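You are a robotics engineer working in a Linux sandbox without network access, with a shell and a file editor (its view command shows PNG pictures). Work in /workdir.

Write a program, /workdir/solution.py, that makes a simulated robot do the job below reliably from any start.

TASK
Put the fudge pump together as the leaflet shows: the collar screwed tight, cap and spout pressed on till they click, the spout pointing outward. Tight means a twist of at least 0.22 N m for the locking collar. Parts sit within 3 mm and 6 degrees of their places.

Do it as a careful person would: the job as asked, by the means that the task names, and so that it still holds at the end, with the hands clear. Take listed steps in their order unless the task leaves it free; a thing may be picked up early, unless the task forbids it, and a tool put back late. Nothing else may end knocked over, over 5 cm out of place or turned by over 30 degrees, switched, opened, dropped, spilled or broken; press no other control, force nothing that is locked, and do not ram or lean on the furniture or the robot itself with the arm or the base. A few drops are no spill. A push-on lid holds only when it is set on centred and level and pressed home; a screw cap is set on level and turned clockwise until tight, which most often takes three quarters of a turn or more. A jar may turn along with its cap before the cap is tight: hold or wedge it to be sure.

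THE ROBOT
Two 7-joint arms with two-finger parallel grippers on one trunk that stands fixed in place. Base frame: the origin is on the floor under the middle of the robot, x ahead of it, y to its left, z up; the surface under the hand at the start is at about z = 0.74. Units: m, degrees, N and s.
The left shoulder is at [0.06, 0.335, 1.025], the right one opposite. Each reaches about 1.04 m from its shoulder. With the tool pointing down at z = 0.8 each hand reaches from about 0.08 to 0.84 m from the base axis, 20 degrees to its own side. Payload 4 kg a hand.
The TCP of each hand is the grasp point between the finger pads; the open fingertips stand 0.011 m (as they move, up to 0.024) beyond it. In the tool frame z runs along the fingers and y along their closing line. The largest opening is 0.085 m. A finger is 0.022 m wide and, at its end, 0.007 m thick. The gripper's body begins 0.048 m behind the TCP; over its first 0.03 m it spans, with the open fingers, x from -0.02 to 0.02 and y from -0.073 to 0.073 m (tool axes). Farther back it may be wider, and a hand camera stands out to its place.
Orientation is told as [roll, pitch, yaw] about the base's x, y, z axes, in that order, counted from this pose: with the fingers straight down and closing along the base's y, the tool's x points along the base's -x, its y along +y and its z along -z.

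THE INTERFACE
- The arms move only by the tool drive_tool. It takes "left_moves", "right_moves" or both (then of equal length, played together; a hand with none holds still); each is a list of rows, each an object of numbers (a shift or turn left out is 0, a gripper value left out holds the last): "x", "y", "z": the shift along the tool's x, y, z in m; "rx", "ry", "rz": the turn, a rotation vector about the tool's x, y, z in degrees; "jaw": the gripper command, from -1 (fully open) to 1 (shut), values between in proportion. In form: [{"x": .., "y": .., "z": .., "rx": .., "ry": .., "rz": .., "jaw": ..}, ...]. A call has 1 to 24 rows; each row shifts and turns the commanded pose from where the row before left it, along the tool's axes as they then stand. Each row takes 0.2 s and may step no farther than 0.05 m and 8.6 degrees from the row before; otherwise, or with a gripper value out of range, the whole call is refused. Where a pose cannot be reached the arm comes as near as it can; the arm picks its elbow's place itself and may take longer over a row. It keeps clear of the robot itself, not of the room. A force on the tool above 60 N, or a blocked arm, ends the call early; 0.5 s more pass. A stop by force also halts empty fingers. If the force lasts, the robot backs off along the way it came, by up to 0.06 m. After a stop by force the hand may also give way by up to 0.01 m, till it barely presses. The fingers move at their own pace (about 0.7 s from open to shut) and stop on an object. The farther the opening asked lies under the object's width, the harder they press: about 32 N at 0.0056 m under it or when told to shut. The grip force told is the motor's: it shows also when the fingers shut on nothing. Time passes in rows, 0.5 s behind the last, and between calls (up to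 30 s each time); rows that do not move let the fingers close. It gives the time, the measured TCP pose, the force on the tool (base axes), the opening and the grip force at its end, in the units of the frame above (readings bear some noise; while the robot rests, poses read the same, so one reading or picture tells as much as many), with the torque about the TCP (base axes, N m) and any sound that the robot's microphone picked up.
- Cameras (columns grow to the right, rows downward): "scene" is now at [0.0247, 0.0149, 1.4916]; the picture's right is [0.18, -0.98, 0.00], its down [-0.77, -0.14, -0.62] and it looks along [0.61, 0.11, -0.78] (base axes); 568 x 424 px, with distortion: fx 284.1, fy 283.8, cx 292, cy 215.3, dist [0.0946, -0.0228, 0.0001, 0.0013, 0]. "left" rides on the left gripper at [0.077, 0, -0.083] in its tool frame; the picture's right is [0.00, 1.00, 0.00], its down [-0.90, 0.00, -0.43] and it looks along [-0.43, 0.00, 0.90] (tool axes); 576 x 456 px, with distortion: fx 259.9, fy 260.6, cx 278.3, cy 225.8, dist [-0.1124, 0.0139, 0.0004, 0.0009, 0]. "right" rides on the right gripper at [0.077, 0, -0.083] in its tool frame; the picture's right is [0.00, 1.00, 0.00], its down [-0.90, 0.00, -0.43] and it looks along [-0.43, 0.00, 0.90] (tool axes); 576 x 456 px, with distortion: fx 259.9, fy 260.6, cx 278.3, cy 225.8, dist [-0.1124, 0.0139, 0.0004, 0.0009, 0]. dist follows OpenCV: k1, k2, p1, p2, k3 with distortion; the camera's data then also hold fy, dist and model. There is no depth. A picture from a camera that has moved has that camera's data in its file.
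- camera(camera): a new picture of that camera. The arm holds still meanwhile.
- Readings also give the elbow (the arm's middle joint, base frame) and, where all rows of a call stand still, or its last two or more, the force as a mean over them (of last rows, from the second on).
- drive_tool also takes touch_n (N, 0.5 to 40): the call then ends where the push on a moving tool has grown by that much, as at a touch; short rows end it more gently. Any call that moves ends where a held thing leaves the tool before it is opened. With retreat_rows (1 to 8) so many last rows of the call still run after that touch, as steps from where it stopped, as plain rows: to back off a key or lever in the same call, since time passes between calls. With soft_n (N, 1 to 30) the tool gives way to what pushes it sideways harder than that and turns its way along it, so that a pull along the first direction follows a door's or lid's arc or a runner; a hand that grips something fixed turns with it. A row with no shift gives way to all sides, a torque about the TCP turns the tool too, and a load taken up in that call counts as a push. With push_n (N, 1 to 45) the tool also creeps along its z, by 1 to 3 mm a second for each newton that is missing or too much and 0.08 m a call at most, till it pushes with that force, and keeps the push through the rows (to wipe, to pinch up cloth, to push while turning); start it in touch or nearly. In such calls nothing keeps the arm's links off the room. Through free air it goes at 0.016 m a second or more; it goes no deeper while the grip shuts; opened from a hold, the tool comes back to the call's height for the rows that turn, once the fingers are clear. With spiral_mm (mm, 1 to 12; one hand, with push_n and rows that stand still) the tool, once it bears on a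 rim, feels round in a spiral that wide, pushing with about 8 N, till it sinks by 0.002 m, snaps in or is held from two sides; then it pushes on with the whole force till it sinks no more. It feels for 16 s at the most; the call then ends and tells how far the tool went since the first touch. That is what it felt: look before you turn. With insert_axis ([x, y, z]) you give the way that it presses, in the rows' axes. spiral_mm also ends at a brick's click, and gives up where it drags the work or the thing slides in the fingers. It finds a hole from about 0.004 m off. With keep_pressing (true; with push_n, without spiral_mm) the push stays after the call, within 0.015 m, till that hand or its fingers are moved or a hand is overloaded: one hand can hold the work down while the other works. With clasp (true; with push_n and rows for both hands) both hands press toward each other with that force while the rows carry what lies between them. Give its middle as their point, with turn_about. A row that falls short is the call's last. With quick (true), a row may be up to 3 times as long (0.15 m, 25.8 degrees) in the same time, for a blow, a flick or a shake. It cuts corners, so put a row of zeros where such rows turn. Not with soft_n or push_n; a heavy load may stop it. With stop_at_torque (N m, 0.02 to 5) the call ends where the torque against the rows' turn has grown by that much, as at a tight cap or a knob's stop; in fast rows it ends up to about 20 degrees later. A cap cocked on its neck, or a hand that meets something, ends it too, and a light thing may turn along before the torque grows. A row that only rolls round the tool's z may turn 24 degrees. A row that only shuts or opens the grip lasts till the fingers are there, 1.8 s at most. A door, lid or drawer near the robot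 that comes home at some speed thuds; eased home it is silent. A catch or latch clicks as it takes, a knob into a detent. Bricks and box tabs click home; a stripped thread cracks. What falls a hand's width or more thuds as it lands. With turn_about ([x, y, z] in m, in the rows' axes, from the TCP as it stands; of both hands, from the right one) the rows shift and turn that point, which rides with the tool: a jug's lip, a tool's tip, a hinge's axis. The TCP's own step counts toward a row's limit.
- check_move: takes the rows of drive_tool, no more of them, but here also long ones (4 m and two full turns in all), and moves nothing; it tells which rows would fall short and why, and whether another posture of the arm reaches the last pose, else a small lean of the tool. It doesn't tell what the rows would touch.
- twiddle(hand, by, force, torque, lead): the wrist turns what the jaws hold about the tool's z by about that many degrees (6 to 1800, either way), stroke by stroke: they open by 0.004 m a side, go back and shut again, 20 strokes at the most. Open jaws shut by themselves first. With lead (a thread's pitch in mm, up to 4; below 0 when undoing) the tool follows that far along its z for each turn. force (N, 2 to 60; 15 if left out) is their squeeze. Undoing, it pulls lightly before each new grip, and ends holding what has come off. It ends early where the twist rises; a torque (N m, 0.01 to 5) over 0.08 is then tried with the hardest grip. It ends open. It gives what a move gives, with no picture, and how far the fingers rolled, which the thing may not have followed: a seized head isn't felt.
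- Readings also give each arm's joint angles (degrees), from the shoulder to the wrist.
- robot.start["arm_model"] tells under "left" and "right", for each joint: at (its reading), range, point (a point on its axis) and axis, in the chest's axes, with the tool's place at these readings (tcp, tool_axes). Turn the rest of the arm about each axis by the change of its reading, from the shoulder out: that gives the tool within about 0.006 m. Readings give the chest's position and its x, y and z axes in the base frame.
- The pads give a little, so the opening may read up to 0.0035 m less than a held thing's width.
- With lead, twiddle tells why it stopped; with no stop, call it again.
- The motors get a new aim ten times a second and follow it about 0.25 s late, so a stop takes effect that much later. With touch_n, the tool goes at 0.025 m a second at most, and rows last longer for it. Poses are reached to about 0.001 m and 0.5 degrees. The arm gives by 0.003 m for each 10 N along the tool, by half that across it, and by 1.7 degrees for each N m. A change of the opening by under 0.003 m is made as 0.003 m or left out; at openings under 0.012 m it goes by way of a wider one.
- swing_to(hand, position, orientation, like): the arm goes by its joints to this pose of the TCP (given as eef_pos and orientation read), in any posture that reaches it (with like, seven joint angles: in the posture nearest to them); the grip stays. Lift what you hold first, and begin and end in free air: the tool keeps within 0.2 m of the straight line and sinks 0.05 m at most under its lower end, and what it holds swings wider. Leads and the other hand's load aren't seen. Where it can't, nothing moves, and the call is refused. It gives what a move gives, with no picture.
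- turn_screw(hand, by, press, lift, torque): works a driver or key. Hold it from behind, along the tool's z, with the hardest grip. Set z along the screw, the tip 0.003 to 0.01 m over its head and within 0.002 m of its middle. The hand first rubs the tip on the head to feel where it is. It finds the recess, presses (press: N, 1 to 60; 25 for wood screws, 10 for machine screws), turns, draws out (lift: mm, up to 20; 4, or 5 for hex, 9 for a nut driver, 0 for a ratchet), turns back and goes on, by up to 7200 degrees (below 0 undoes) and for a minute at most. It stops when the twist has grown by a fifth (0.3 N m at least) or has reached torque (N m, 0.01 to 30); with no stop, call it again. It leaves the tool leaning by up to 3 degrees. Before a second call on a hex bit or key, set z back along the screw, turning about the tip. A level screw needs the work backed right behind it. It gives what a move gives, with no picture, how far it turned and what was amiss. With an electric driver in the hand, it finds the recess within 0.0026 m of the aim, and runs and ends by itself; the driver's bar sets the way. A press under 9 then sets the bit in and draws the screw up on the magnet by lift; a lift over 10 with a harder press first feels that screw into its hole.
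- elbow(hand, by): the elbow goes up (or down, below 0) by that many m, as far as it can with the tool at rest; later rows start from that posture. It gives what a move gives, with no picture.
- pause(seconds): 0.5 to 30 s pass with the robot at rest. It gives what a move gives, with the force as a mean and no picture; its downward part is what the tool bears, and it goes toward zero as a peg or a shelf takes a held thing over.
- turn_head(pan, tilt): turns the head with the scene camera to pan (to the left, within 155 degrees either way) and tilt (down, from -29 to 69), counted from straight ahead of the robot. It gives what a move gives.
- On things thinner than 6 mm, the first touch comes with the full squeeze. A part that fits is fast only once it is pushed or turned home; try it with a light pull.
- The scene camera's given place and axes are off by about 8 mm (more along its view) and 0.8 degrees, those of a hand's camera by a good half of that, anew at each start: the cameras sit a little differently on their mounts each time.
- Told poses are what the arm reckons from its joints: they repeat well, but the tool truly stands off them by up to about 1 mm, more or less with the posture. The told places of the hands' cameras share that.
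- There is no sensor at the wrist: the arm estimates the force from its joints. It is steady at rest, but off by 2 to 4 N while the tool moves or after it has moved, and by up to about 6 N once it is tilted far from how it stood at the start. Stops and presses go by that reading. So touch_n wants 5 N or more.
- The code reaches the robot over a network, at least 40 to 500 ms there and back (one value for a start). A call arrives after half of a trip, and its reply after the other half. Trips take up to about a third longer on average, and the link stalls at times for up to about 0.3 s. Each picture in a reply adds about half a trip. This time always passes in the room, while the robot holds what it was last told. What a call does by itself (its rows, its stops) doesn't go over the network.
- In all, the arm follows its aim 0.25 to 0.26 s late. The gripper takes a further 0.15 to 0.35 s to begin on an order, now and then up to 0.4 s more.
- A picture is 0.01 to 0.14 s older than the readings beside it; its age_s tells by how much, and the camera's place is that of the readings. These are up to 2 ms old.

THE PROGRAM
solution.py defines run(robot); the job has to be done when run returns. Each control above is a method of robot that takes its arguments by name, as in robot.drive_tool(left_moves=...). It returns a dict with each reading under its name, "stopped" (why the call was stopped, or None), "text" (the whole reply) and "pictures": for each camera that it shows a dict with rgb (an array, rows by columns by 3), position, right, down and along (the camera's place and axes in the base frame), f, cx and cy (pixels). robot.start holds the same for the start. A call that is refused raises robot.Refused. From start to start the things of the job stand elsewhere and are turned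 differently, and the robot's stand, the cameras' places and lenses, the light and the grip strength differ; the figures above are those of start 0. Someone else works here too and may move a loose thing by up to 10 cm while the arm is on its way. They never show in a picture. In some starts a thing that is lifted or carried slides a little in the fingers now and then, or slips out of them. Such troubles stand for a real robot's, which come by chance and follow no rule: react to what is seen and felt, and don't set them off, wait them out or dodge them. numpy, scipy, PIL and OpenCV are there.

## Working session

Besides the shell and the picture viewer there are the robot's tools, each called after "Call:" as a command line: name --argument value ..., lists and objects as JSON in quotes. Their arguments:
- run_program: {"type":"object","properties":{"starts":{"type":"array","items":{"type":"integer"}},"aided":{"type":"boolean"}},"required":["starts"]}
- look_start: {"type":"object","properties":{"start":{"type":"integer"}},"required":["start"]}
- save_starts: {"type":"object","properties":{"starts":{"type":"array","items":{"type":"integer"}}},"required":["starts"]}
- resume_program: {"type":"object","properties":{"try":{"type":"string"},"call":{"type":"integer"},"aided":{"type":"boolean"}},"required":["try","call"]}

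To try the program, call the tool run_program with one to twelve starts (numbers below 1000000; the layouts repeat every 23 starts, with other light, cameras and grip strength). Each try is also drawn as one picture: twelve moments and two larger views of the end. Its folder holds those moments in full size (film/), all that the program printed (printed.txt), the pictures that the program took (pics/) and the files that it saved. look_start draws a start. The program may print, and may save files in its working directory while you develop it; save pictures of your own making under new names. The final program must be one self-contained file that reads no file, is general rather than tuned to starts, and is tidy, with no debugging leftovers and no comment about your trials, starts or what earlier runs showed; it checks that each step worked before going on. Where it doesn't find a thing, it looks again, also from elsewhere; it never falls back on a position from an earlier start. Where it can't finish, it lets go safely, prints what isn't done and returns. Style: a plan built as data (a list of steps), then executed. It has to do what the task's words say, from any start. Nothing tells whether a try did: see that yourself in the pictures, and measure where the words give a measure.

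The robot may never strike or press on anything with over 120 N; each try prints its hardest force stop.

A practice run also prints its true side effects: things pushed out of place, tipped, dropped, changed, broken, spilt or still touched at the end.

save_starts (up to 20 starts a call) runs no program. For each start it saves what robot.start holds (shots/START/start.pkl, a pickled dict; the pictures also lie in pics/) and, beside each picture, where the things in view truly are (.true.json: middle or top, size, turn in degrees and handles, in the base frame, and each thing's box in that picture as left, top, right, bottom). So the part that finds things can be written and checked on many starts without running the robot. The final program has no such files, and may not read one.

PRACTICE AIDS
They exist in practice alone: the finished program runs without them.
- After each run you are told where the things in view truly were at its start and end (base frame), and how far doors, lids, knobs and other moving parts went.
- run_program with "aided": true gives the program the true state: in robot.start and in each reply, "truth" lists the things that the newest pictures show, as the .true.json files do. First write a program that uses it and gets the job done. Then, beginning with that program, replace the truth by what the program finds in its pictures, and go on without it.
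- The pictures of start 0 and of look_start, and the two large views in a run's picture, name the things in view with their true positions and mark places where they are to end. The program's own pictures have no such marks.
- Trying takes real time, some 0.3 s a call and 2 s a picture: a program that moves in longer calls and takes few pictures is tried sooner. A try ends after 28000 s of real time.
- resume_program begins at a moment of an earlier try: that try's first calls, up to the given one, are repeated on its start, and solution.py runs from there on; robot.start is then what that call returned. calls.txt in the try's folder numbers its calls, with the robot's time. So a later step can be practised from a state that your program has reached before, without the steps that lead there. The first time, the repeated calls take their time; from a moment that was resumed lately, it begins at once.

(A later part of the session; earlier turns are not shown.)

```bash
cd /workdir && cat src/30_arm* src/40_planning*
```

```text
# ---------------------------------------------------------------- the arms

SLACK = 12 * MM       # how much wider than a handle the fingers open
STANDOFF = 45 * MM    # how far the hand draws back from a part
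OUTLOOK = 55 * MM     # from how far back it has a last look at a part that it comes to take
SAG = 0.3             # how far a held part may swing down between the pads, in radians


class Setback(Exception):
    """Something did not go as it should; the step may be tried again."""


class Refusal(Setback):
    """The robot would not make a move."""


def backed(tool, by):
    return tool @ shift(-by * Z)


def raised(pose, by):
    return shift(by * Z) @ pose


def row(by, twist):
    return dict(zip(("x", "y", "z", "rx", "ry", "rz"), map(float, (*by, *twist))))


class Arm:
    """One arm: its readings, its kinematics and its plain motions."""
    DOWN = np.diag([-1.0, 1, -1])
    SWIVELS = (0, 35, -35)
    MARGINS = np.array([10, 6, 10, 5, 10, 3, 10])

    def __init__(self, robot, side):
        self.robot, self.side, self.reply = robot, side, robot.start
        model = robot.start["arm_model"][side]
        chest = frame(np.array(robot.start["chest axes"]).T, robot.start["chest position"])
        self.at = np.array(model["at"])
        self.low, self.high = np.array(model["range"]).T + np.outer((1, -1), self.MARGINS)
        self.low[5] = 5
        self.points, self.axes = carry(chest, np.array(model["point"])), unit(model["axis"] @ chest[:3, :3].T)
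        self.tool = chest @ frame(np.array(model["tool_axes"]).T, model["tcp"])
        self.shoulder = self.points[1]
        self.mount, self.parked, self.shut, self.sounds = MOUNT, False, False, ""
        self.load, self.handle, self.held, self.misses = None, None, None, 0

    def read(self, name):
        return np.array(self.reply[f"{self.side}_{name}"], float)

    @property
    def pose(self):
        axes = Rotation.from_euler("xyz", self.read("orientation"), degrees=True).as_matrix() @ self.DOWN
        return frame(axes, self.read("eef_pos"))

    @property
    def joints(self):
        return self.read("joint angles")

    @property
    def opening(self):
        return float(self.read("gripper_width"))

    def forward(self, joints):
        """Tool poses, joint places and joint axes for rows of joint angles."""
        rotation, offset = np.tile(np.eye(3), (len(joints), 1, 1)), np.zeros((len(joints), 3))
        points, axes = [], []
        for point, axis, angle in zip(self.points, self.axes, (joints - self.at).T):
            points.append(rotation @ point + offset)
            axes.append(rotation @ axis)
            rotation = rotation @ turn(axis, angle)
            offset = points[-1] - rotation @ point
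        return frame(rotation, offset) @ self.tool, np.stack(points, 1), np.stack(axes, 1)

    def solve(self, tools, swivel):
        """Elbow-up joint angles for tool poses at a given roll of the upper arm, and how awkward they are."""
        joints = np.tile([0.0, 45, swivel, 65, 0, 65, 0], (len(tools), 1))
        joints[:, 0] = heading(tools[:, :3, 3] - 0.31 * tools[:, :3, 2] - self.shoulder) * self.axes[0, 2]
        busy, reached = np.arange(len(tools)), np.zeros(len(tools), bool)
        for _ in range(25):
            now, points, axes = self.forward(joints[busy])
            twist = Rotation.from_matrix(tools[busy, :3, :3] @ np.swapaxes(now[:, :3, :3], 1, 2)).as_rotvec()
            error = np.c_[tools[busy, :3, 3] - now[:, :3, 3], 0.25 * twist]
            slopes = np.concatenate([np.cross(axes, now[:, None, :3, 3] - points), 0.25 * axes], 2)
            slopes[:, 2] = 0
            step = np.linalg.solve(slopes @ np.swapaxes(slopes, 1, 2) + 2e-4 * np.eye(7), slopes @ error[..., None])
            step = np.degrees(step[..., 0] / np.maximum(np.abs(step).max(1), 1))
            joints[busy] = wrapped(joints[busy] + step)
            joints[:, 1::2] = np.clip(joints[:, 1::2], self.low[1::2], self.high[1::2])
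            reached[busy] = np.linalg.norm(error, axis=1) < 0.3 * MM
            busy = busy[~reached[busy]]
            if not len(busy):
                break
        room = np.minimum(joints - self.low, self.high - joints)
        cost = (np.maximum(1 - room / 22, 0) ** 2).sum(1) * 2 + abs(swivel) / 100
        return joints, np.where(reached & (room >= 0).all(1), cost, np.inf)

    def forearm(self, joints):
        """Spheres (centre and radius) that cover the forearm."""
        points = self.forward(joints)[1]
        centres = np.linspace(points[:, 3], points[:, 5], 5, axis=1)
        return np.concatenate([centres, np.full(centres.shape[:2] + (1,), 0.06)], 2)

    def bulk(self):
        """Spheres that cover the hand and what it holds, however that may sag, in the tool frame."""
        spheres = hand_spheres(self.opening)
        if self.load:
            skin = self.load.shape.skin
            spheres = np.r_[spheres, np.c_[carry(self.held, skin), 2 * MM + SAG * self.handle.levers(skin)]]
        return spheres

    def call(self, control, **arguments):
        """Runs a control; gives the reason why it stopped early, if it did."""
        try:
            self.reply = getattr(self.robot, control)(**arguments)
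        except self.robot.Refused as refusal:
            raise Refusal(f"{control} was refused: {refusal}")
        self.sounds += str(self.reply.get("heard") or "")
        return self.reply["stopped"]

    def rest(self):
        self.call("pause", seconds=0.5)

    def drive(self, rows, **options):
        self.parked = False
        for first in range(0, len(rows), 24):
            stop = self.call("drive_tool", **{f"{self.side}_moves": rows[first:first + 24]}, **options)
            if stop:
                return stop

    def glide(self, goal, step=0.02, **options):
        """A straight move to a tool pose, then a rest."""
        change = inverse(self.pose) @ goal
        twist = Rotation.from_matrix(change[:3, :3]).as_rotvec(degrees=True)
        count = int(max(np.linalg.norm(change[:3, 3]) / step, np.linalg.norm(twist) / 6)) + 1
        shifts = change[:3, 3] / count @ turn(twist, np.arange(count) / count)
        stop = self.drive([row(by, twist / count) for by in shifts], **options)
        self.rest()
        return stop

    def miss(self, goal):
        return float(np.linalg.norm(self.pose[:3, 3] - goal[:3, 3]))

    def reach(self, goal, within=0.6 * MM, **options):
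        """A straight move through free air, corrected by the readings."""
        for _ in range(4):
            if self.glide(goal, **options):
                raise Setback("the hand was stopped on its way")
            if self.miss(goal) < within:
                return
        if self.miss(goal) > within + 3 * MM:
            raise Setback("the arm fell short")

    def swing(self, joints, goal=None, halvings=4):
        """A move by the joints. A long one is made in halves, and so is one that the robot refuses."""
        self.parked = False
        if np.abs(joints - self.joints)[:6].max() < 45 or not halvings:
            tool = self.forward(joints[None])[0][0] if goal is None else goal
            angles = Rotation.from_matrix(tool[:3, :3] @ self.DOWN).as_euler("xyz", degrees=True)
            try:
                stop = self.call("swing_to", hand=self.side, position=tool[:3, 3].tolist(),
                                 orientation=angles.tolist(), like=joints.tolist())
                if stop:
                    raise Setback(f"the arm was stopped on its way: {stop}")
                return
            except Refusal:
                if not halvings:
                    raise
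        self.swing((self.joints + joints) / 2, None, halvings - 1)
        self.swing(joints, goal, halvings - 1)

    def jaw(self, opening):
        self.shut = opening == 0
        self.drive([{"jaw": float(np.clip(1 - 2 * opening / OPEN, -1, 1))}])
        self.rest()

    def open_wide(self):
        if self.opening < OPEN - 2 * MM:
            self.jaw(OPEN)

    def check_load(self):
        if not self.handle.fits(self.opening):
            raise Setback(f"the {self.load.name} has slipped out of the fingers")

    def above(self, tool):
        return self.pose[2, 3] - tool[2, 3]

    def heard_click(self):
        return "snap" in self.sounds or "click" in self.sounds

    def picture(self):
        self.rest()
        return self.robot.camera(camera=self.side)["pictures"][self.side]

    def look(self):
        return View(self.picture(), self.pose, self.mount, self.opening)

    def upthrust(self):
        return self.read("contact_force")[2]

    def torque(self):
        return self.read("moment")[2]

    def orbit(self, centre, angle, **options):
        """Turns the tool about the vertical through a point."""
        count = int(abs(angle) / 5.2) + 1
        change = inverse(self.pose) @ shift(centre) @ spin(angle / count) @ shift(-centre) @ self.pose
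        twist = Rotation.from_matrix(change[:3, :3]).as_rotvec(degrees=True)
        return self.drive([row(change[:3, 3], twist)] * count, **options)

    def feel(self):
        """Feels round for a hole under what the hand holds, and lets it sink."""
        self.drive([{}, {}], push_n=8, spiral_mm=3, insert_axis=(-self.pose[2, :3]).tolist())
        self.rest()

    def press(self, force):
        """Goes straight down till the hand bears so much more."""
        self.glide(raised(self.pose, -force * 1.1 * MM), 1.5 * MM, touch_n=force)

    def ease(self, idle):
        """Takes the push off, till the hand bears no more than it did in free air or begins to rise."""
        for _ in range(6):
            excess, before = self.upthrust() - idle, self.pose
            if excess < 3:
                break
            self.glide(raised(before, excess / 1.8 * MM))
            if excess < 6 and self.above(before) > 0.5 * MM:
                break

    def release(self, idle):
        """Lets the load go where it rests, and draws the hand back."""
        self.ease(idle)
        self.load.pose = self.pose @ self.held
        self.jaw(self.handle.width * MM + SLACK)
        self.load = None
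        self.glide(backed(self.pose, STANDOFF), 0.01)
# ---------------------------------------------------------------- choosing poses and ways

HOVER = 12 * MM       # how high over a mouth a part arrives, even if it sags
CRUISE = 0.88         # nothing that stands loose on the table is this high
LEANS = (0, 12, 24, 35, 45, 60, 75, 82, 90, *range(105, 346, 15))


@dataclass
class Choice:
    """One way to do something with an arm."""
    cost: float = np.inf
    arm: Arm = None
    swivel: float = 0
    tool: np.ndarray = None
    index: int = 0


def cheapest(choices):
    return min(choices, key=lambda choice: choice.cost, default=Choice())


def holds(handle):
    """Tool poses that hold a handle from bearing 0, with their costs."""
    tip, axis = fingertip(handle.width * MM), np.outer(np.linspace(*handle.span, 16), Z) * MM
    lean, low, back = np.array(list(product(LEANS, handle.lows, (0, 4, 7, -3))), float).T
    height = low + 11 * (np.abs(np.cos(np.radians(lean))) + np.abs(np.sin(np.radians(lean))))
    tools = backed(frame(leaning(0, lean), np.c_[-back, 0 * back, height] * MM), tip - 11 * MM)
    x, _, z = np.moveaxis(carry(inverse(tools), axis), 2, 0)
    purchase = np.clip(np.min([11 * MM - np.abs(x), tip - z, z - tip + 37 * MM], 0), 0, 5 * MM).sum(1)
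    purchase /= purchase.max()
    unhandy = 4 if handle.lean is None else np.abs(wrapped(lean - handle.lean)) / 12
    costs = np.minimum(unhandy, 4) + np.abs(back) / 5 + 3 * (1 - purchase)
    return tools[purchase > 0.3], costs[purchase > 0.3]


def stood_back(tools):
    """Poses from which the camera sees what lies under the held part."""
    return shift(-0.045 * (tools[..., :3, 0] + tools[..., :3, 2]) * (1, 1, 0)) @ tools


class Planner:
    def __init__(self, scene, arms):
        self.scene, self.arms = scene, arms
        self.random, self.whim = np.random.default_rng(0), 0.0

    def whims(self, count):
        """Random costs, so that a step that is tried again is tried differently."""
        return self.whim * self.random.random(count)

    def crowding(self, tools, opening, skip=()):
        """The cost of coming to tool poses with the fingers so far open: infinite if the hand would touch."""
        hand = hand_spheres(opening)
        costs = np.where(self.scene.room(tools, hand, skip) >= 0, 0, np.inf)
        free = tools[costs == 0]
        way = self.scene.room(np.array([backed(free, by) for by in (0.008, 0.02, 0.035, OUTLOOK)]), hand, skip)
        astray = self.scene.room(shift(3 * MM * np.array([X, -X, Y, -Y]))[:, None] @ free, hand, skip)
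        costs[costs == 0] = np.where(way.min(0) >= 0, np.maximum(-astray.min(0), 0) / MM * 1.5, np.inf)
        return costs + self.whims(len(tools))

    def options(self, arms, stations, costs, skip=()):
        """For each arm and each tool pose of the first station, the best way through all stations."""
        usable, choices = np.flatnonzero(np.isfinite(costs)), []
        for arm in arms if len(usable) else ():
            totals = []
            for swivel in arm.SWIVELS:
                joints, awkward = map(np.array, zip(*[arm.solve(station[usable], swivel) for station in stations]))
                smooth = np.abs(np.diff(joints, axis=0)).max(axis=(0, 2), initial=0) < 90
                gaps = np.min([self.scene.clearance(arm.forearm(way), skip) for way in joints], 0)
                total = costs[usable] + awkward.max(0) + 40 * np.maximum(0.07 - gaps, 0)
                totals.append(np.where(smooth & (gaps > 0.022), total, np.inf))
            choices += [Choice(total.min(), arm, arm.SWIVELS[total.argmin()], stations[0][k], k)
                        for k, total in zip(usable, np.transpose(totals)) if np.isfinite(total.min())]
        return choices

    def seat_goal(self, part, handle, _):
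        seat = part.seat
        rise = (seat.mouths[0] - seat.end) * MM + HOVER + SAG * handle.levers(part.shape.skin).max()
        return Goal(self.scene.pump.pose @ seat.local(seat.end, seat.yaws), seat.yaw_cost * np.abs(seat.yaws), rise)

    def table_goal(self, part, handle, held):
        """Ways to rest a held part on free places of the table."""
        axis = (held @ handle.pose)[:3, 2]
        lean = np.degrees(np.arctan2(axis[0], -axis[2]))
        leans = [(wrapped(lean + side * rest), 2 * rank) for rank, rest in enumerate(handle.rests) for side in (1, -1)]
        lean, unsteady = min(leans, key=lambda option: option[1] + 10 * (not -50 < option[0] < 65))
        poses = frame(leaning(np.arange(0, 360, 30), lean)) @ held
        skins = carry(poses, part.shape.skin)
        middles = (skins.min(1) + skins.max(1)) / 2
        middles[:, 2] = skins[..., 2].min(1)
        radius = np.linalg.norm((skins[0] - middles[0])[:, :2], axis=1).max()
        places = np.array(list(product(np.arange(0.39 + radius, 0.7, 0.02), np.arange(-0.4, 0.5, 0.02), [TABLE])))
        spokes = turn(Z, np.arange(0, 360, 15)) @ X
        costs = 5 * np.linalg.norm(places[:, :2] - (0.5, self.scene.pump.pose[1, 3]), axis=1)
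        for reach, height, cost in ((radius / 3, 0.012, 50), (radius, 0.012, 50), (radius + 0.02, 0.012, 2),
                                    (radius + 0.05, 0.06, 2), (radius + 0.07, 0.11, 2)):
            ring = places[:, None] + reach * spokes + height * Z
            costs += cost * (self.scene.clearance(np.dstack([ring, np.full(ring.shape[:2], 0.011)]), [part]) < 0)
        best = np.argsort(costs + self.whims(len(costs)))[:3]
        poses = shift(places[best, None] - middles) @ poses
        return Goal(poses.reshape(-1, 4, 4), np.repeat(costs[best], len(middles)) + unsteady, 0.04)

    def placing(self, arm, part, handle, held, goal):
        """The best of a goal's poses for a part that sits so in the hand."""
        tools = goal.poses @ inverse(held)
        costs = goal.costs + self.crowding(tools, handle.width * MM + SLACK, [part])
        over = raised(tools, goal.rise)
        return cheapest(self.options([arm], [backed(tools, STANDOFF), tools, over, stood_back(over)], costs, [part]))

    def grasps(self, part, handles):
        """Ways to take a part, the best first: choice, handle, the part's pose, and a mark that like grasps share."""
        poses, grasps = [part.pose], []
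        if part.flips and tilt(part.pose) > 45:
            poses.append(part.pose @ frame(turn(X, 180), part.shape.skin[:, 2].max() * Z))
        for pose, handle in product(poses, handles):
            forms, costs = holds(handle)
            stretch = pose @ handle.pose
            bearings = np.array(handle.bearings or heading(stretch[2, :3]) + np.arange(0, 360, 15))
            tools = (stretch @ spin(bearings) @ forms[:, None]).reshape(-1, 4, 4)
            costs = np.add.outer(costs, 0.4 * bool(handle.bearings) * np.arange(len(bearings))).ravel()
            steep = np.flatnonzero(tools[:, 2, 2] < -0.55)
            tools, kinds = tools[steep], steep // len(bearings) if part.round else steep
            costs = costs[steep] + self.crowding(tools, handle.width * MM + SLACK) + 2 * np.abs(tools[:, 2, 1])
            grasps += [(choice, handle, pose, (choice.arm, handle, kinds[choice.index]))
                       for choice in self.options(self.arms, [tools, backed(tools, OUTLOOK)], costs)]
        return sorted(grasps, key=lambda grasp: grasp[0].cost)

    def picking(self, part, aside=False):
        """The best grasp from which a part can be brought to its seat, or else aside to a free place."""
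        handles = [handle for handle in part.handles if aside or handle.lean is not None]
        best, least, tried = None, np.inf, set()
        for choice, handle, pose, kind in self.grasps(part, handles):
            if choice.cost >= least or len(tried) > (20 if best else 150):
                break
            if kind not in tried:
                tried.add(kind)
                held = inverse(choice.tool) @ pose
                goal = (self.table_goal if aside else self.seat_goal)(part, handle, held)
                total = choice.cost + self.placing(choice.arm, part, handle, held, goal).cost
                if total < least:
                    best, least = (choice, handle, pose), total
        return best

    def viewpoints(self, point, skip, count, straight=False):
        """Places well apart, or straight above a point, from which one hand's camera sees it."""
        arm = min(self.arms, key=lambda arm: np.linalg.norm(arm.shoulder - point) + 0.04 * arm.parked)
        bearing = heading(point - arm.shoulder)
        offsets = ((0,), (0,)) if straight else ((-0.13, -0.06, 0, 0.04), (-0.07, 0, 0.07))
        lean, ahead, aside, height = np.array(list(product((15, 35, 55), *offsets, (0.995, 1.03, 1.07, 1.11)))).T
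        eyes = np.c_[ahead, aside, height] @ turn(Z, bearing).T + point * (1, 1, 0)
        tools = frame(leaning(bearing, lean), eyes) @ shift(-MOUNT[:3, 3])
        sight = carry(inverse(tools @ MOUNT), point[None])[:, 0]
        rays = np.linspace(point + 0.02 * unit(eyes - point), eyes, 30, axis=1)
        blocked = self.scene.clearance(np.dstack([rays, np.full(rays.shape[:2], 0.008)]), skip) < 0
        costs = 15 * (height - 0.995) + (lean - 15) / 30 + 3 * blocked + self.whims(len(tools))
        across, down = sight[:, :2].T / sight[:, 2]
        costs[(np.abs(across) > 0.55) | (down < -0.3) | (down > 0.4)] += 4
        costs[self.scene.room(tools, hand_spheres(OPEN)) < 0.02] = np.inf
        choices, chosen = self.options([arm], [tools], costs), []
        while choices and len(chosen) < count:
            chosen.append(min(choices, key=lambda choice: choice.cost + sum(
                40 * max(0.13 - np.linalg.norm(eyes[choice.index] - eyes[other.index]), 0) for other in chosen)))
        return chosen

    def gaps(self, arm, way):
        """Clearance and lowest point of the arm and its load at rows of joint angles."""
        hand = placed(arm.forward(way)[0], arm.bulk())
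        return (self.scene.clearance(np.concatenate([hand, arm.forearm(way)], 1), [arm.load]),
                (hand[..., 2] - hand[..., 3]).min(1))

    def route(self, arm, goal, swivel):
        """Joint angles to pass on the way to a tool pose: up, across, and down."""
        joints, cost = arm.solve(goal[None], swivel)
        if not np.isfinite(cost[0]):
            raise Setback("that place is out of reach")
        ends, tools = np.array([arm.joints, joints[0]]), np.array([arm.pose, goal])
        end_gaps, lowest = self.gaps(arm, ends)
        inward = unit((arm.shoulder - tools[:, :3, 3]) * (1, 1, 0))
        best, most = None, 0
        levels, pulls = CRUISE + np.arange(0, 0.17, 0.03), (0, 0.06, 0.12, 0.2)
        for level, *pull in sorted(product(levels, pulls, pulls), key=sum):
            moves = np.outer(np.maximum(level - lowest, 0), Z) + np.c_[pull] * inward
            vias = np.array([arm.solve(via[None], end[2])[0][0] for via, end in zip(shift(moves) @ tools, ends)])
            vias = np.clip(ends + wrapped(vias - ends), arm.low, arm.high)
            across = np.linspace(*vias, int(np.abs(vias[1] - vias[0]).max() / 4) + 3)
            gaps, heights = self.gaps(arm, np.r_[np.linspace(ends, vias, 10).reshape(-1, 7), across])
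            safe = min((gaps[:20].reshape(-1, 2) - np.minimum(end_gaps - 2 * MM, 5 * MM)).min() * 8 + 5 * MM,
                       gaps[20:].min(), heights[20:].min() - CRUISE + 0.03)
            if safe > most:
                best, most = [*vias, ends[1]], safe
            if safe >= 0.018:
                break
        if best is None:
            raise Setback("there is no free way")
        return best
```

```bash
cd /workdir && cat src/00_geo* src/20_vision*
```

```text
"""Puts the fudge pump together as its leaflet shows.

The hand cameras find each part by matching the outline of a model against the edges in their pictures. The steps
are listed in PLAN, at the end of this file; each is checked by sight, feel or sound, and tried again if need be.
Poses are 4 x 4 matrices in the base frame. Lengths are in metres unless said otherwise, angles in degrees.
"""
from dataclasses import dataclass
from functools import cached_property
from itertools import product

import cv2
import numpy as np
from scipy.spatial.transform import Rotation

X, Y, Z = np.eye(3)
MM = 0.001
TABLE = 0.740
BOARD = 8 * MM
OPEN = 85 * MM


# ---------------------------------------------------------------- geometry

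def turn(axis, angle):
    """Rotation matrices about unit axes, by angles in degrees."""
    vector = np.asarray(axis, float) * np.asarray(angle, float)[..., None]
    return Rotation.from_rotvec(vector.reshape(-1, 3), degrees=True).as_matrix().reshape(vector.shape + (3,))


def frame(rotation=np.eye(3), place=(0, 0, 0)):
    """4 x 4 poses from rotations and places."""
    rotation, place = np.asarray(rotation, float), np.asarray(place, float)
    pose = np.zeros(np.broadcast_shapes(rotation.shape[:-2], place.shape[:-1]) + (4, 4))
    pose[..., :3, :3], pose[..., :3, 3], pose[..., 3, 3] = rotation, place, 1
    return pose


def shift(by):
    return frame(place=by)


def spin(angle):
    return frame(turn(Z, angle))


def inverse(pose):
    return np.linalg.inv(pose)


def carry(pose, points):
    """Points (n x 3) taken along by one pose or by a stack of poses."""
    return points @ np.swapaxes(pose[..., :3, :3], -1, -2) + pose[..., None, :3, 3]


def unit(vectors):
    return vectors / (np.linalg.norm(vectors, axis=-1, keepdims=True) + 1e-12)


def tilt(pose):
    """Angle between a pose's z and the vertical."""
    return np.degrees(np.arccos(np.clip(pose[..., 2, 2], -1, 1)))


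def heading(vector):
    return np.degrees(np.arctan2(vector[..., 1], vector[..., 0]))


def wrapped(angle):
    return (angle + 180) % 360 - 180


def aligned(source, target):
    """The least rotation that takes one unit vector to another."""
    axis = np.cross(source, target)
    size = np.linalg.norm(axis)
    return turn(axis / size if size > 1e-9 else X, np.degrees(np.arctan2(size, source @ target)))


def levelled(pose):
    return frame(aligned(pose[:3, 2], Z) @ pose[:3, :3], pose[:3, 3])


def nudged(pose, step, pivot):
    """Poses shifted by step[:3] and turned by the rotation vector step[3:] about their own point pivot."""
    rotation = turn(step[..., 3:], np.degrees(1)) @ pose[..., :3, :3]
    return frame(rotation, pose[..., :3, 3] + step[..., :3] + (pose[..., :3, :3] - rotation) @ pivot)


def leaning(bearing, lean):
    """Tool axes with the camera's side toward bearing and the fingers swung that way from straight down."""
    return turn(Z, bearing) @ turn(Y, -np.asarray(lean, float)) @ np.diag([1.0, -1, -1])


def spread(count):
    """Directions spread evenly over the sphere, from the top down."""
    k = np.arange(count) + 0.5
    z = 1 - 2 * k / count
    return np.c_[np.sqrt(1 - z * z) * np.cos(2.39996 * k), np.sqrt(1 - z * z) * np.sin(2.39996 * k), z]


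# ---------------------------------------------------------------- seeing

MOUNT = frame(np.array([[0, 1, 0], [-0.9032, 0, -0.4293], [-0.4293, 0, 0.9032]]).T, (0.077, 0, -0.083))
FINGER_EDGES = MM * np.array([
    [7.55, -42.6, 11, -4.62, -42.6, 11], [-11, -42.6, 5.07, -11, -42.6, -25.08],
    [11.58, -42.64, 10.46, 0.35, -42.47, 10.9], [17.32, -33.28, -62.64, 17.35, -38.42, -56.61],
    [12.36, -71.61, -53.29, 12.14, -73.03, -44.11], [10.51, -7.97, -48.69, 10.71, -2.62, -50.2],
    [7.08, -55.78, -22.16, 6.87, -55.89, -10.24], [7.54, -67.7, -34.19, 7.46, -62.29, -32.24],
    [-11.23, -61.23, -42.13, -11.84, -60.15, -53.25]]).reshape(-1, 2, 3)


def blurred(image, sigma):
    return cv2.GaussianBlur(image, (0, 0), sigma)


def gradients(image):
    return [cv2.Sobel(image, -1, *order, scale=1 / 8) for order in ((1, 0), (0, 1))]


def grown(mask, by):
    return cv2.dilate(mask.astype(np.uint8), cv2.getStructuringElement(cv2.MORPH_ELLIPSE, (2 * by + 1,) * 2)) > 0


def sampled(image, pixels):
    """Bilinear samples of an image at complex pixel places (a two-dimensional array)."""
    return cv2.remap(image, pixels.real.astype("f"), pixels.imag.astype("f"), cv2.INTER_LINEAR)


class Lens:
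    """Projection from a camera's frame to pixels, as complex numbers: column + row * j."""

    def __init__(self, picture):
        self.focus = (picture["f"], picture.get("fy", picture["f"]))
        self.centre = complex(picture["cx"], picture["cy"])
        self.distortion = [float(k) for k in picture.get("dist", [0] * 5)]

    def pixels(self, points):
        k1, k2, p1, p2, k3 = self.distortion
        depth = np.maximum(points[..., 2], 0.005)
        x, y = np.clip(points[..., 0] / depth, -3, 3), np.clip(points[..., 1] / depth, -3, 3)
        r2 = x * x + y * y
        scale = 1 + r2 * (k1 + r2 * (k2 + r2 * k3)) + 2 * (p1 * y + p2 * x)
        return self.focus[0] * (x * scale + p2 * r2) + 1j * self.focus[1] * (y * scale + p1 * r2) + self.centre

    def edges(self, points, tangents):
        """Pixels of edge samples, and the edges' unit normals there."""
        pixels = self.pixels(points)
        along = self.pixels(points + 1e-4 * tangents) - pixels
        return pixels, -1j * along / (np.abs(along) + 1e-12)

    def slopes(self, points, normals, pivot):
        """How far edge samples move along their normals as the thing shifts and turns about pivot."""
        pixels = self.pixels(points)
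        slope = np.stack([((self.pixels(points + 1e-5 * axis) - pixels) / (normals + 1e-12)).real / 1e-5
                          for axis in (X, Y, Z)], 1)
        return slope, np.cross(points - pivot, slope)


def calibrated_mount(pictures):
    """The camera's pose in the tool frame, from the outline of the open fingers in its pictures."""
    lens = Lens(pictures[0])
    grey = np.median([picture["rgb"].mean(2) for picture in pictures], 0).astype("f")
    ends = np.r_[FINGER_EDGES, FINGER_EDGES[:, ::-1] * (1, -1, 1)]
    points = np.linspace(ends[:, 0], ends[:, 1], 10, axis=1).reshape(-1, 3)
    tangents = np.repeat(unit(ends[:, 1] - ends[:, 0]), 10, 0)
    offsets = np.array(list(product(range(-12, 13), range(-12, 13), range(-15, 16, 3)))) * MM
    pixels, normals = lens.edges(carry(inverse(MOUNT), points[1::3]) + offsets[:, None], tangents[1::3] @ MOUNT[:3, :3])
    soft = blurred(np.log(grey + 10), 2)
    contrast = np.tanh(sampled(soft, pixels + 4 * normals) - sampled(soft, pixels - 4 * normals)).mean(1)
    seen, grey = shift(offsets[np.argmax(contrast)]) @ inverse(MOUNT), blurred(grey, 0.7)
    drift = np.zeros(6)
    for reach in (8, 6, 4, 3, 2.5, 2.5):
        local = carry(seen, points)
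        pixels, normals = lens.edges(local, tangents @ seen[:3, :3].T)
        steps = np.arange(-reach, reach + 0.1, 0.25)
        rise = np.subtract(*[sampled(grey, pixels[:, None] + normals[:, None] * (steps + d)) for d in (0.75, -0.75)])
        peak, top = rise.argmax(1), rise.max(1)
        mass = np.maximum(rise - 0.6 * top[:, None], 0) * (np.abs(steps - steps[peak, None]) < 1.6)
        good = (top > 12) & (np.abs(steps[peak]) < reach) & (pixels.real > 3) & (pixels.imag < len(grey) - 4)
        step = robust_step(np.hstack(lens.slopes(local, normals, np.zeros(3))), mass @ steps / (mass.sum(1) + 1e-9),
                           good / 0.4 ** 2, reach / 8, np.repeat([0.006, 0.006], 3), drift)
        seen, drift = frame(turn(step[3:], np.degrees(1)), step[:3]) @ seen, drift + step
    return inverse(seen)


def robust_step(slopes, misses, weights, scale, sigmas, drift):
    """The pose change that best closes the misses, with outliers played down and a prior on the total drift."""
    step, prior = np.zeros(6), np.diag(1 / np.square(sigmas))
    for slack in (4, 2, 1, 1, 1):
        weighted = slopes.T * (weights / (1 + ((misses - slopes @ step) / (scale * slack)) ** 2))
        step = np.linalg.solve(weighted @ slopes + prior, weighted @ misses - prior @ drift)
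    return step


class View:
    """One picture of a hand camera, with its place and its edge maps. Maps are kept as 16-bit fixed-point numbers."""
    COLOURS = ("teal", "yellow", "plain", "dark")
    LEVEL, ONE = 64, 8192

    def __init__(self, picture, tool, mount, opening):
        self.lens, self.tool, self.pose = Lens(picture), tool, tool @ mount
        image = blurred(picture["rgb"].astype("f"), 0.7)
        dx, dy = gradients(image)
        xx, yy, xy = (blurred((a * b).mean(2), 0.7) for a, b in ((dx, dx), (dy, dy), (dx, dy)))
        self.faint = max(3.0, 2.5 * float(np.sqrt(np.median(xx + yy))))
        self.image = np.int16(self.LEVEL * image)
        self.grain = np.int16(self.ONE * np.dstack([xx - yy, 2 * xy]) / (xx + yy + self.faint ** 2)[..., None])
        red, green, blue = np.moveaxis(image, 2, 0)
        teal = (red < 0.7 * green) & (blue > 0.7 * green)
        yellow = (blue < 0.5 * green) & (red > 0.9 * green) & (red > 70)
        light = image.max(2) > max(95, 0.62 * np.percentile(image.max(2), 65))
        masks = [teal, yellow, ~teal & ~yellow, ~grown(light, 2)]
        self.flags = np.packbits(np.dstack(masks + list(map(grown, masks, (2, 2, 2, 5)))), 2, "little")[..., 0]
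        self.hand = self.covered([carry(tool, piece) for piece in hand_pieces(opening)], 4)
        self.hand[[0, 1, -2, -1]] = self.hand[:, [0, 1, -2, -1]] = True
        self.free, self.maps = ~self.hand, {}

    def coloured(self, colour, nearly=False):
        """The free pixels that have a colour, or that lie next to it."""
        return self.free & (self.flags & 1 << self.COLOURS.index(colour) + 4 * nearly > 0)

    def covered(self, hulls, margin):
        mask = np.zeros_like(self.flags)
        for hull in hulls:
            local = carry(inverse(self.pose), hull)
            pixels = self.lens.pixels(local[3 * local[:, 2] > np.abs(local[:, :2]).max(1)])
            if len(pixels) > 2:
                cv2.fillConvexPoly(mask, cv2.convexHull(np.int32(np.round(np.c_[pixels.real, pixels.imag]))), 1)
        return grown(mask, margin)

    def exclude(self, things, level=TABLE):
        """From now on, pay no heed to what is covered by the pieces of these things that stand over a level."""
        hulls = [carry(thing.pose, hull) for thing in things for hull in thing.shape.hulls]
        hulls = [hull for hull in hulls if hull[:, 2].max() > level]
        self.free, self.maps = ~self.hand & ~self.covered(hulls, 2), {}
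        return self

    def at(self, image, pixels):
        rows, columns = image.shape[:2]
        return image[np.clip(pixels.imag + 0.5, 0, rows - 1).astype(int),
                     np.clip(pixels.real + 0.5, 0, columns - 1).astype(int)]

    def shows(self, points):
        """The share of the points that the picture has a free view of."""
        local = carry(inverse(self.pose), points)
        return float(np.mean(self.at(self.free, self.lens.pixels(local)) & (local[:, 2] > 0.05)))

    def sparkle(self):
        """How strongly edges of all directions meet at each pixel, as they do on small shiny things."""
        green = self.image[..., 1] / np.float32(self.LEVEL)
        dx, dy = (slope / (green + 20) * self.coloured("plain") for slope in gradients(green))
        xx, yy, xy = (blurred(a * b, 3) for a, b in ((dx, dx), (dy, dy), (dx, dy)))
        least = np.maximum(xx + yy - np.hypot(xx - yy, 2 * xy), 0)
        return least / (least + 0.04 ** 2)

    def evidence(self, colour, blur):
        """Per pixel: edge direction (two channels), presence of such a thing, and whether the pixel counts."""
        if colour not in self.maps:
            hint = np.int16(self.ONE * (self.sparkle() if colour == "plain" else self.coloured(colour)))
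            self.maps = {colour: np.dstack([self.grain * self.coloured(colour, True)[..., None], hint])}
        if blur not in self.maps:
            soft = np.dstack([blurred(self.maps[colour], blur), np.full(self.free.shape, self.ONE, np.int16)])
            self.maps = {colour: self.maps[colour], blur: soft * self.free[..., None]}
        return self.maps[blur]

    def probe(self, shape, pose, reach):
        """Slopes, misses and weights of a shape's edges against the nearest edges in the picture."""
        relative = inverse(self.pose) @ pose
        points, tangents = shape.outline(inverse(relative)[:3, 3])
        points = carry(relative, points)
        pixels, normals = self.lens.edges(points, tangents @ relative[:3, :3].T)
        free = self.at(self.free, pixels)
        if not free.any():
            return np.zeros((0, 3)), np.zeros((0, 3)), np.zeros(0), np.zeros(0)
        points, pixels, normals = points[free], pixels[free], normals[free]
        steps = np.arange(-reach - 1.5, reach + 1.6, 0.5)
        left, mid, right = (sampled(self.image, pixels[:, None] + normals[:, None] * (steps + aside)) / self.LEVEL
                            for aside in (-1j, 0, 1j))
        profile, steps = (left + 2 * mid + right) / 4, steps[3:-3]
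        across, along = (np.sqrt((change ** 2).mean(2)) / 2
                         for change in (profile[:, 4:] - profile[:, :-4], (right - left)[:, 3:-3]))
        before, here, after = across[:, :-2], across[:, 1:-1], across[:, 2:]
        usable = self.at(self.coloured(shape.colour, True), pixels[:, None] + normals[:, None] * steps)
        peaks = (here > before) & (here >= after) & (here > 1.5 * along) & usable
        best = np.argmax(peaks * np.sqrt(here) * np.exp(-(steps / reach) ** 2), 1)
        before, here, after, found = (a[np.arange(len(best)), best] for a in (before, here, after, peaks))
        misses = steps[best] + 0.25 * np.clip((after - before) / (2 * here - before - after + 1e-6), -1, 1)
        slopes = self.lens.slopes(points, normals, np.zeros(3))[0] @ self.pose[:3, :3].T
        return slopes, carry(self.pose, points), misses, found * here ** 2 / (here ** 2 + self.faint ** 2)


def likeness(shape, poses, views, blur, count=128):
    """How well a shape's outline matches the pictures, for many poses at once: 0 by chance, 1 at best."""
    total, seen = np.zeros(len(poses)), np.zeros(len(poses))
    middle = shape.edges[:, :3].mean(0, keepdims=True)
    middles, size = carry(poses, middle)[:, 0], np.linalg.norm(shape.edges[:, :3] - middle, axis=1).max()
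    for view in views:
        evidence = view.evidence(shape.colour, blur)
        x, y, depth = carry(inverse(view.pose), middles).T
        inside = np.flatnonzero((np.abs(x) < 1.4 * depth + size) & (np.abs(y) < 1.1 * depth + size))
        for chunk in np.array_split(inside, len(inside) // 2000 + 1) if len(inside) else ():
            relative = (inverse(view.pose) @ poses[chunk]).astype("f")
            samples = shape.sketch(-(relative[:, None, :3, 3] @ relative[:, :3, :3])[:, 0], count)
            points = carry(relative, samples[..., :3])
            tangents = samples[..., 3:] @ np.swapaxes(relative[:, :3, :3], 1, 2)
            u, v = (tangents[..., k] * points[..., 2] - points[..., k] * tangents[..., 2] for k in (0, 1))
            found = sampled(evidence, view.lens.pixels(points)) / np.float32(view.ONE)
            match = (found[..., 0] * (v * v - u * u) - found[..., 1] * 2 * u * v) / (u * u + v * v + 1e-12)
            total[chunk] += (match + shape.sparkle * found[..., 2]).mean(1)
            seen[chunk] += found[..., 3].mean(1)
    return total / (seen + 0.25 * len(views) ** 0.5)


def refined(shape, pose, views, sigmas, pivot, axes=np.eye(3)):
    """The pose that lays a shape's edges on those in the pictures; sigmas (mm, degrees) say how far it may go."""
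    sigmas, drift = np.r_[np.multiply(sigmas[:3], MM), np.radians(sigmas[3:])], np.zeros(6)
    axes = np.kron(np.eye(2), axes)
    for reach in (4, 3, 2, 2, 1.5):
        slopes, points, misses, weights = map(np.concatenate, zip(*[view.probe(shape, pose, reach) for view in views]))
        slopes = np.c_[slopes, np.cross(points - carry(pose, pivot[None]), slopes)] @ axes
        step = robust_step(slopes, misses, weights / 2, reach / 3, sigmas, drift)
        pose, drift = nudged(pose, axes @ step, pivot), drift + step
    return pose
```

```bash
cd /workdir && cat src/10_shapes*; ls runs | tail -30; nproc
```

```text
# ---------------------------------------------------------------- what the things look like

class Shape:
    """Solids and visible edges of a rigid thing in its own frame. The builders take millimetres.

    An edge sample is a point, a tangent and a radius: with a radius, the edge is the outline of a round
    surface about that point and tangent, and so moves with the viewpoint.
    """
    SIGHTS = spread(400)

    def __init__(self, colour="plain", spacing=3.0, sparkle=0.0):
        self.colour, self.spacing, self.sparkle = colour, spacing, sparkle
        self.edges = np.zeros((0, 7))
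        self.solids = []
        self.sketches = {}

    def _samples(self, points, tangents, radius=0.0):
        tangents = np.broadcast_to(unit(np.asarray(tangents, float)), points.shape)
        for signed in {radius, -radius}:
            self.edges = np.r_[self.edges, np.c_[points * MM, tangents, np.full(len(points), signed * MM)]]
        return self

    def solid(self, kind, centre, half, rotation=np.eye(3)):
        self.solids.append((kind, frame(rotation, np.multiply(centre, MM)), np.multiply(half, MM)))
        return self

    def line(self, a, b, radius=0.0):
        a, b = np.asarray(a, float), np.asarray(b, float)
        count = max(1, round(np.linalg.norm(b - a) / self.spacing))
        return self._samples(a + np.outer((np.arange(count) + 0.5) / count, b - a), b - a, radius)

    def rim(self, z, radius, x=0, y=0, wire=0.0):
        spokes = turn(Z, np.linspace(0, 360, max(16, round(6.3 * radius / self.spacing)), endpoint=False)) @ X
        return self._samples(spokes * radius + (x, y, z), np.cross(Z, spokes), wire)

    def drum(self, low, high, radius, x=0, y=0, rims=(0, 1)):
        for end in rims:
            self.rim((low, high)[end], radius, x, y)
        return self.pipe([(x, y, low), (x, y, high)], radius)

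    def pipe(self, path, radius):
        path = np.asarray(path, float)
        for a, b in zip(path, path[1:]):
            self.solid("drum", (a + b) / 2, (radius, radius, np.linalg.norm(b - a) / 2), aligned(Z, unit(b - a)))
            self.line(a, b, radius)
        return self

    def halo(self, z, radius, count):
        return self._samples(np.tile(Z * z, (count, 1)), spread(2 * count)[:count], radius)

    def ball(self, radius, count=24):
        return self.halo(radius, radius, count).solid("ball", Z * radius, (radius,) * 3)

    def coil(self, height, radius, wire, turns):
        wound = np.linspace(0, turns, 24 * turns)
        rise = np.interp(wound, [0.75, turns - 0.75], [wire, height - wire])
        path = turn(Z, 360 * wound) @ X * radius + np.outer(rise, Z)
        self._samples(path, np.gradient(path, axis=0))
        return self.solid("cage", Z * height / 2, (radius + wire, radius + wire, height / 2))

    def block(self, x, y, z):
        corners = [(x[0], y[0], z[1]), (x[1], y[0], z[1]), (x[1], y[1], z[1]), (x[0], y[1], z[1])]
        for a, b in zip(corners, corners[1:] + corners[:1]):
            self.line(a, b)
        return self.solid("block", np.mean([x, y, z], 1), np.ptp([x, y, z], axis=1) / 2)

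    def plus(self, other, pose, edges=True):
        """A new shape of this and another; without its edges, the other only hides things."""
        both = Shape(self.colour, self.spacing, self.sparkle)
        moved = np.c_[carry(pose, other.edges[:, :3]), other.edges[:, 3:6] @ pose[:3, :3].T, other.edges[:, 6]]
        both.edges = np.r_[self.edges, moved] if edges else self.edges
        both.solids = self.solids + [(kind, pose @ place, half) for kind, place, half in other.solids]
        return both

    @cached_property
    def hulls(self):
        """Points that span each solid."""
        disc = np.r_[turn(Z, np.arange(0, 360, 22.5)) @ X, np.zeros((1, 3))]
        forms = {"block": np.array(list(product(np.linspace(-1, 1, 7), repeat=3))), "ball": spread(40)}
        return [carry(place, forms.get(kind, np.r_[disc - Z, disc, disc + Z]) * half)
                for kind, place, half in self.solids]

    @cached_property
    def skin(self):
        return np.concatenate(self.hulls)

    def hides(self, points, eye):
        """Which points lie behind this shape's round solids for an eye."""
        hidden = np.zeros(len(points), bool)
        for kind, place, half in self.solids:
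            if kind == "drum":
                start = (points - place[:3, 3]) @ place[:3, :3]
                way = (eye - points) @ place[:3, :3] + 1e-12
                radius, reach = half[0] - 0.4 * MM, half[2] - 0.2 * MM
                a, b = (way[:, :2] ** 2).sum(1), (start[:, :2] * way[:, :2]).sum(1)
                square = b * b - a * ((start[:, :2] ** 2).sum(1) - radius ** 2)
                root = np.sqrt(np.maximum(square, 0))
                ends = np.sort([(-reach - start[:, 2]) / way[:, 2], (reach - start[:, 2]) / way[:, 2]], axis=0)
                entry = np.maximum(np.maximum((-b - root) / a, ends[0]), 0)
                hidden |= (square > 0) & (entry < np.minimum((root - b) / a, ends[1]))
        return hidden

    def outline(self, eye):
        """Points and tangents of the edges that an eye sees; of a dark thing, only its silhouette."""
        points, tangents, radius = self.edges[:, :3], self.edges[:, 3:6], self.edges[:, 6:]
        sight = eye - points
        across = sight - tangents * (sight * tangents).sum(1, keepdims=True)
        sine = np.minimum(np.abs(radius) / (np.linalg.norm(across, axis=1, keepdims=True) + 1e-9), 1)
        across = unit(across)
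        points = points + np.abs(radius) * sine * across + radius * np.sqrt(1 - sine ** 2) * np.cross(tangents, across)
        seen = ~self.hides(points, eye) & (np.abs((unit(sight) * tangents).sum(1)) < 0.95)
        if self.colour == "dark":
            seen &= ~self.hides(points, 2 * points - eye)
        return points[seen], tangents[seen]

    def seen_from(self, pose, view):
        """A shape that has just the edges that a view shows of this one at a pose."""
        seen = Shape(self.colour)
        seen.edges = np.pad(np.hstack(self.outline((inverse(pose) @ view.pose)[:3, 3])), ((0, 0), (0, 1)))
        return seen

    def sketch(self, eyes, count):
        """For each eye, so many samples of the outline from the nearest stock viewpoint."""
        middle = self.edges[:, :3].mean(0)
        sights, which = np.unique(np.argmax((eyes - middle).astype("f") @ self.SIGHTS.T.astype("f"), 1),
                                  return_inverse=True)
        for sight in sights:
            if (sight, count) not in self.sketches:
                samples = np.hstack(self.outline(middle + 0.25 * self.SIGHTS[sight]))
                samples = samples if len(samples) else self.edges[:, :6]
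                self.sketches[sight, count] = samples[np.linspace(0, len(samples) - 1, count).astype(int)].astype("f")
        return np.array([self.sketches[sight, count] for sight in sights])[which]

    def distance(self, points, count=None):
        """Signed distance from points to the solids, or to the first so many of them."""
        least = np.full(points.shape[:-1], np.inf)
        for kind, place, half in self.solids[:count]:
            local = np.abs((points - place[:3, 3]) @ place[:3, :3])
            if kind == "block":
                beyond = local - half
            elif kind == "ball":
                beyond = np.linalg.norm(local, axis=-1, keepdims=True) - half[0]
            else:
                beyond = np.stack([np.hypot(local[..., 0], local[..., 1]) - half[0], local[..., 2] - half[2]], -1)
            least = np.minimum(least, np.linalg.norm(np.maximum(beyond, 0), axis=-1) + np.minimum(beyond.max(-1), 0))
        return least


def leaflet_shape():
    """A tent card: x runs from the middle of its front foot to the back."""
    sheet = Shape(spacing=10).block((0, 300), (-210, 210), (-2, 0)).line((99, -202, 0), (99, 202, 0))
    columns = ((-202, 8, 290), (-101, 99, 290), (-51, 8, 99), (0, 99, 290), (101, 8, 290), (202, 8, 290))
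    for column, low, high in columns:
        sheet.line((low, column, 0), (high, column, 0))
    return Shape().plus(sheet, frame(turn(Y, -62))).solid("block", (167, 0, 132), (2, 210, 135), turn(Y, -11))


def board_shape(length, width, ribs, studs):
    board = Shape("teal", 8).block((-length / 2, length / 2), (-width / 2, width / 2), (0, 8))
    for x, y, height in ribs:
        board.block(x, y, (8, height))
    for x, y, radius, height in studs:
        board.drum(8, height, radius, x, y, rims=(1,))
    return board


BODY = (Shape(spacing=4).drum(0, 8, 58).drum(8, 96, 21.7, -12, rims=()).drum(96, 100, 27.4, -12)
        .drum(100, 116, 22.2, -12, rims=(1,)).rim(116, 17.4, -12).drum(8, 114, 10.5, 34, rims=(1,)).rim(114, 7.5, 34))
BALL = Shape(sparkle=2).ball(8, 10).halo(12, 4.4, 10).halo(12, 2, 10)    # with the lamps' glint in its upper half
SPRING = Shape(sparkle=0.5).coil(50, 15.7, 1.1, 7).rim(1.1, 15.7, wire=1.8).rim(48.9, 15.7, wire=1.8)
PLUNGER = Shape().drum(0, 18, 16.9).drum(18, 116.5, 5.8, rims=(1,))
COVER = Shape(spacing=5).drum(0, 3, 70, rims=(1,)).rim(3, 22.6, -6.5).rim(3, 11, 39.5).drum(3, 19, 7.3, -54.5)
COLLAR = Shape().drum(0, 19.5, 26.6).drum(19.5, 34, 19.5, rims=(1,)).rim(34, 6.7)
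RING = Shape("yellow").drum(0, 14, 13).rim(14, 6.5).rim(0, 6.5)
CAP = Shape("dark").drum(0, 17.5, 11.4, rims=(0,)).drum(17.5, 29, 18.7).solid("drum", (0, 0, 30), (10, 10, 3))
RISER = Shape().drum(0, 21, 14.5).rim(0, 11.3).rim(11, 14.5).pipe([(0, 0, 21), (0, 0, 52)], 5.9)
SPOUT = (Shape().plus(RISER, frame())
         .pipe([(0, 0, 52), (3.5, 0, 58.7), (10, 0, 62), (42, 0, 63.3), (50, 0, 59.5), (56, 0, 42)], 5.9))
SMALL_BOARD = board_shape(220, 160, [((78, 82), (34, 50), 64)],
                          [(-76, 38, 18, 13), (-8, 42, 4, 15), (46, 42, 9.5, 17), (-72, -48, 9, 14.5),
                           (-24, -48, 7.5, 14.5), (26, -49, 4, 15), (76, -49, 4, 15)])
LARGE_BOARD = board_shape(230, 170, [((-81, -3), (32, 40), 16), ((-81, -3), (-40, -32), 16)],
                          [(75, 43, 22, 22), (75, -43, 10, 20)])
LEAFLET = leaflet_shape()
ROD = Shape(spacing=2).drum(-30, -1.5, 5.8, rims=(1,))
FINISHED = Shape().drum(100, 119, 70, -5.5).drum(119, 138, 27, -12).drum(138, 209, 19, -12)
BARREL, TUBE = -12, 34
NECK_TOP, TUBE_TOP, ROD_TOP = 116, 114, 190


def fingertip(opening):
    """How far the fingertips stand beyond the TCP."""
    return np.interp(opening, [0, 0.02, 0.04, 0.06, OPEN], [0.0241, 0.0242, 0.0225, 0.0189, 0.011])


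def hand_pieces(opening):
    """Points on each convex piece of the gripper in the tool frame; the two pads come first."""
    y, tip = opening / 2 / MM, fingertip(opening) / MM
    bend = np.interp(opening, [0, OPEN], [0, 1])
    knee = np.array([54 + 9 * bend, -62 - 22 * bend])
    profiles = [(11, [(y, tip), (y + 7, tip), (y + 13, tip - 37), (y, tip - 37)]),
                (13.5, [(y + 1, tip - 37), (y + 15, tip - 33), (y + 32, tip - 49), (y + 24, tip - 59)]),
                (19.5, [(y + 1, tip - 41), (y + 14, tip - 41), (20, -79), (6, -73)]),
                (13.5, [(y + 19, tip - 48), (y + 32, tip - 49), knee + (8, 0), knee - (8, 4)]),
                (20, [(0, -48), (24, -48), (37, -78), (0, -78)])]
    pieces = []
    for half, corners in profiles:
        corners = np.array(corners, float)
        spacing = 8 if pieces else 6
        ring = np.concatenate([np.linspace(a, b, int(np.linalg.norm(b - a) / spacing) + 1, endpoint=False)
                               for a, b in zip(corners, np.roll(corners, -1, 0))])
        side = np.array([(x, *point) for x in np.linspace(-half, half, 3 if pieces else 5) for point in ring]) * MM
        pieces += [side, side * (1, -1, 1)]
    return pieces


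def hand_spheres(opening):
    """Spheres (centre and radius) that stand for the gripper, its camera and the wrist, with their safety margins."""
    fingers = [np.c_[piece, np.full(len(piece), MM if k < 2 else 2.5 * MM)]
               for k, piece in enumerate(hand_pieces(opening))]
    wrist = [(0, 0, -110, 42), (0, 0, -150, 47), (0, 0, -200, 50), (0, 0, -255, 52), (77, 12, -94, 24),
             (77, -12, -94, 24), (45, 0, -108, 26), (55, 0, -160, 30), (-48, 0, -112, 26)]
    return np.concatenate(fingers + [np.array(wrist) * MM])


def placed(poses, spheres):
    """Spheres taken along by a stack of poses."""
    centres = carry(poses, spheres[:, :3])
    return np.concatenate([centres, np.broadcast_to(spheres[:, 3:], centres.shape[:-1] + (1,))], -1)


024_start57
024_start59
028_start1004
028_start1009
028_start1011
028_start1025
028_start1030
028_start1031
028_start1049
028_start1051
028_start1052
029_start1009
029_start1031
029_start1049
029_start1051
029_start1052
029_start16
029_start4
030_start2990
030_start2991
030_start2992
030_start2993
030_start2995
030_start2996
030_start2997
030_start2998
030_start2999
030_start3000
030_start3001
030_start4
2
```

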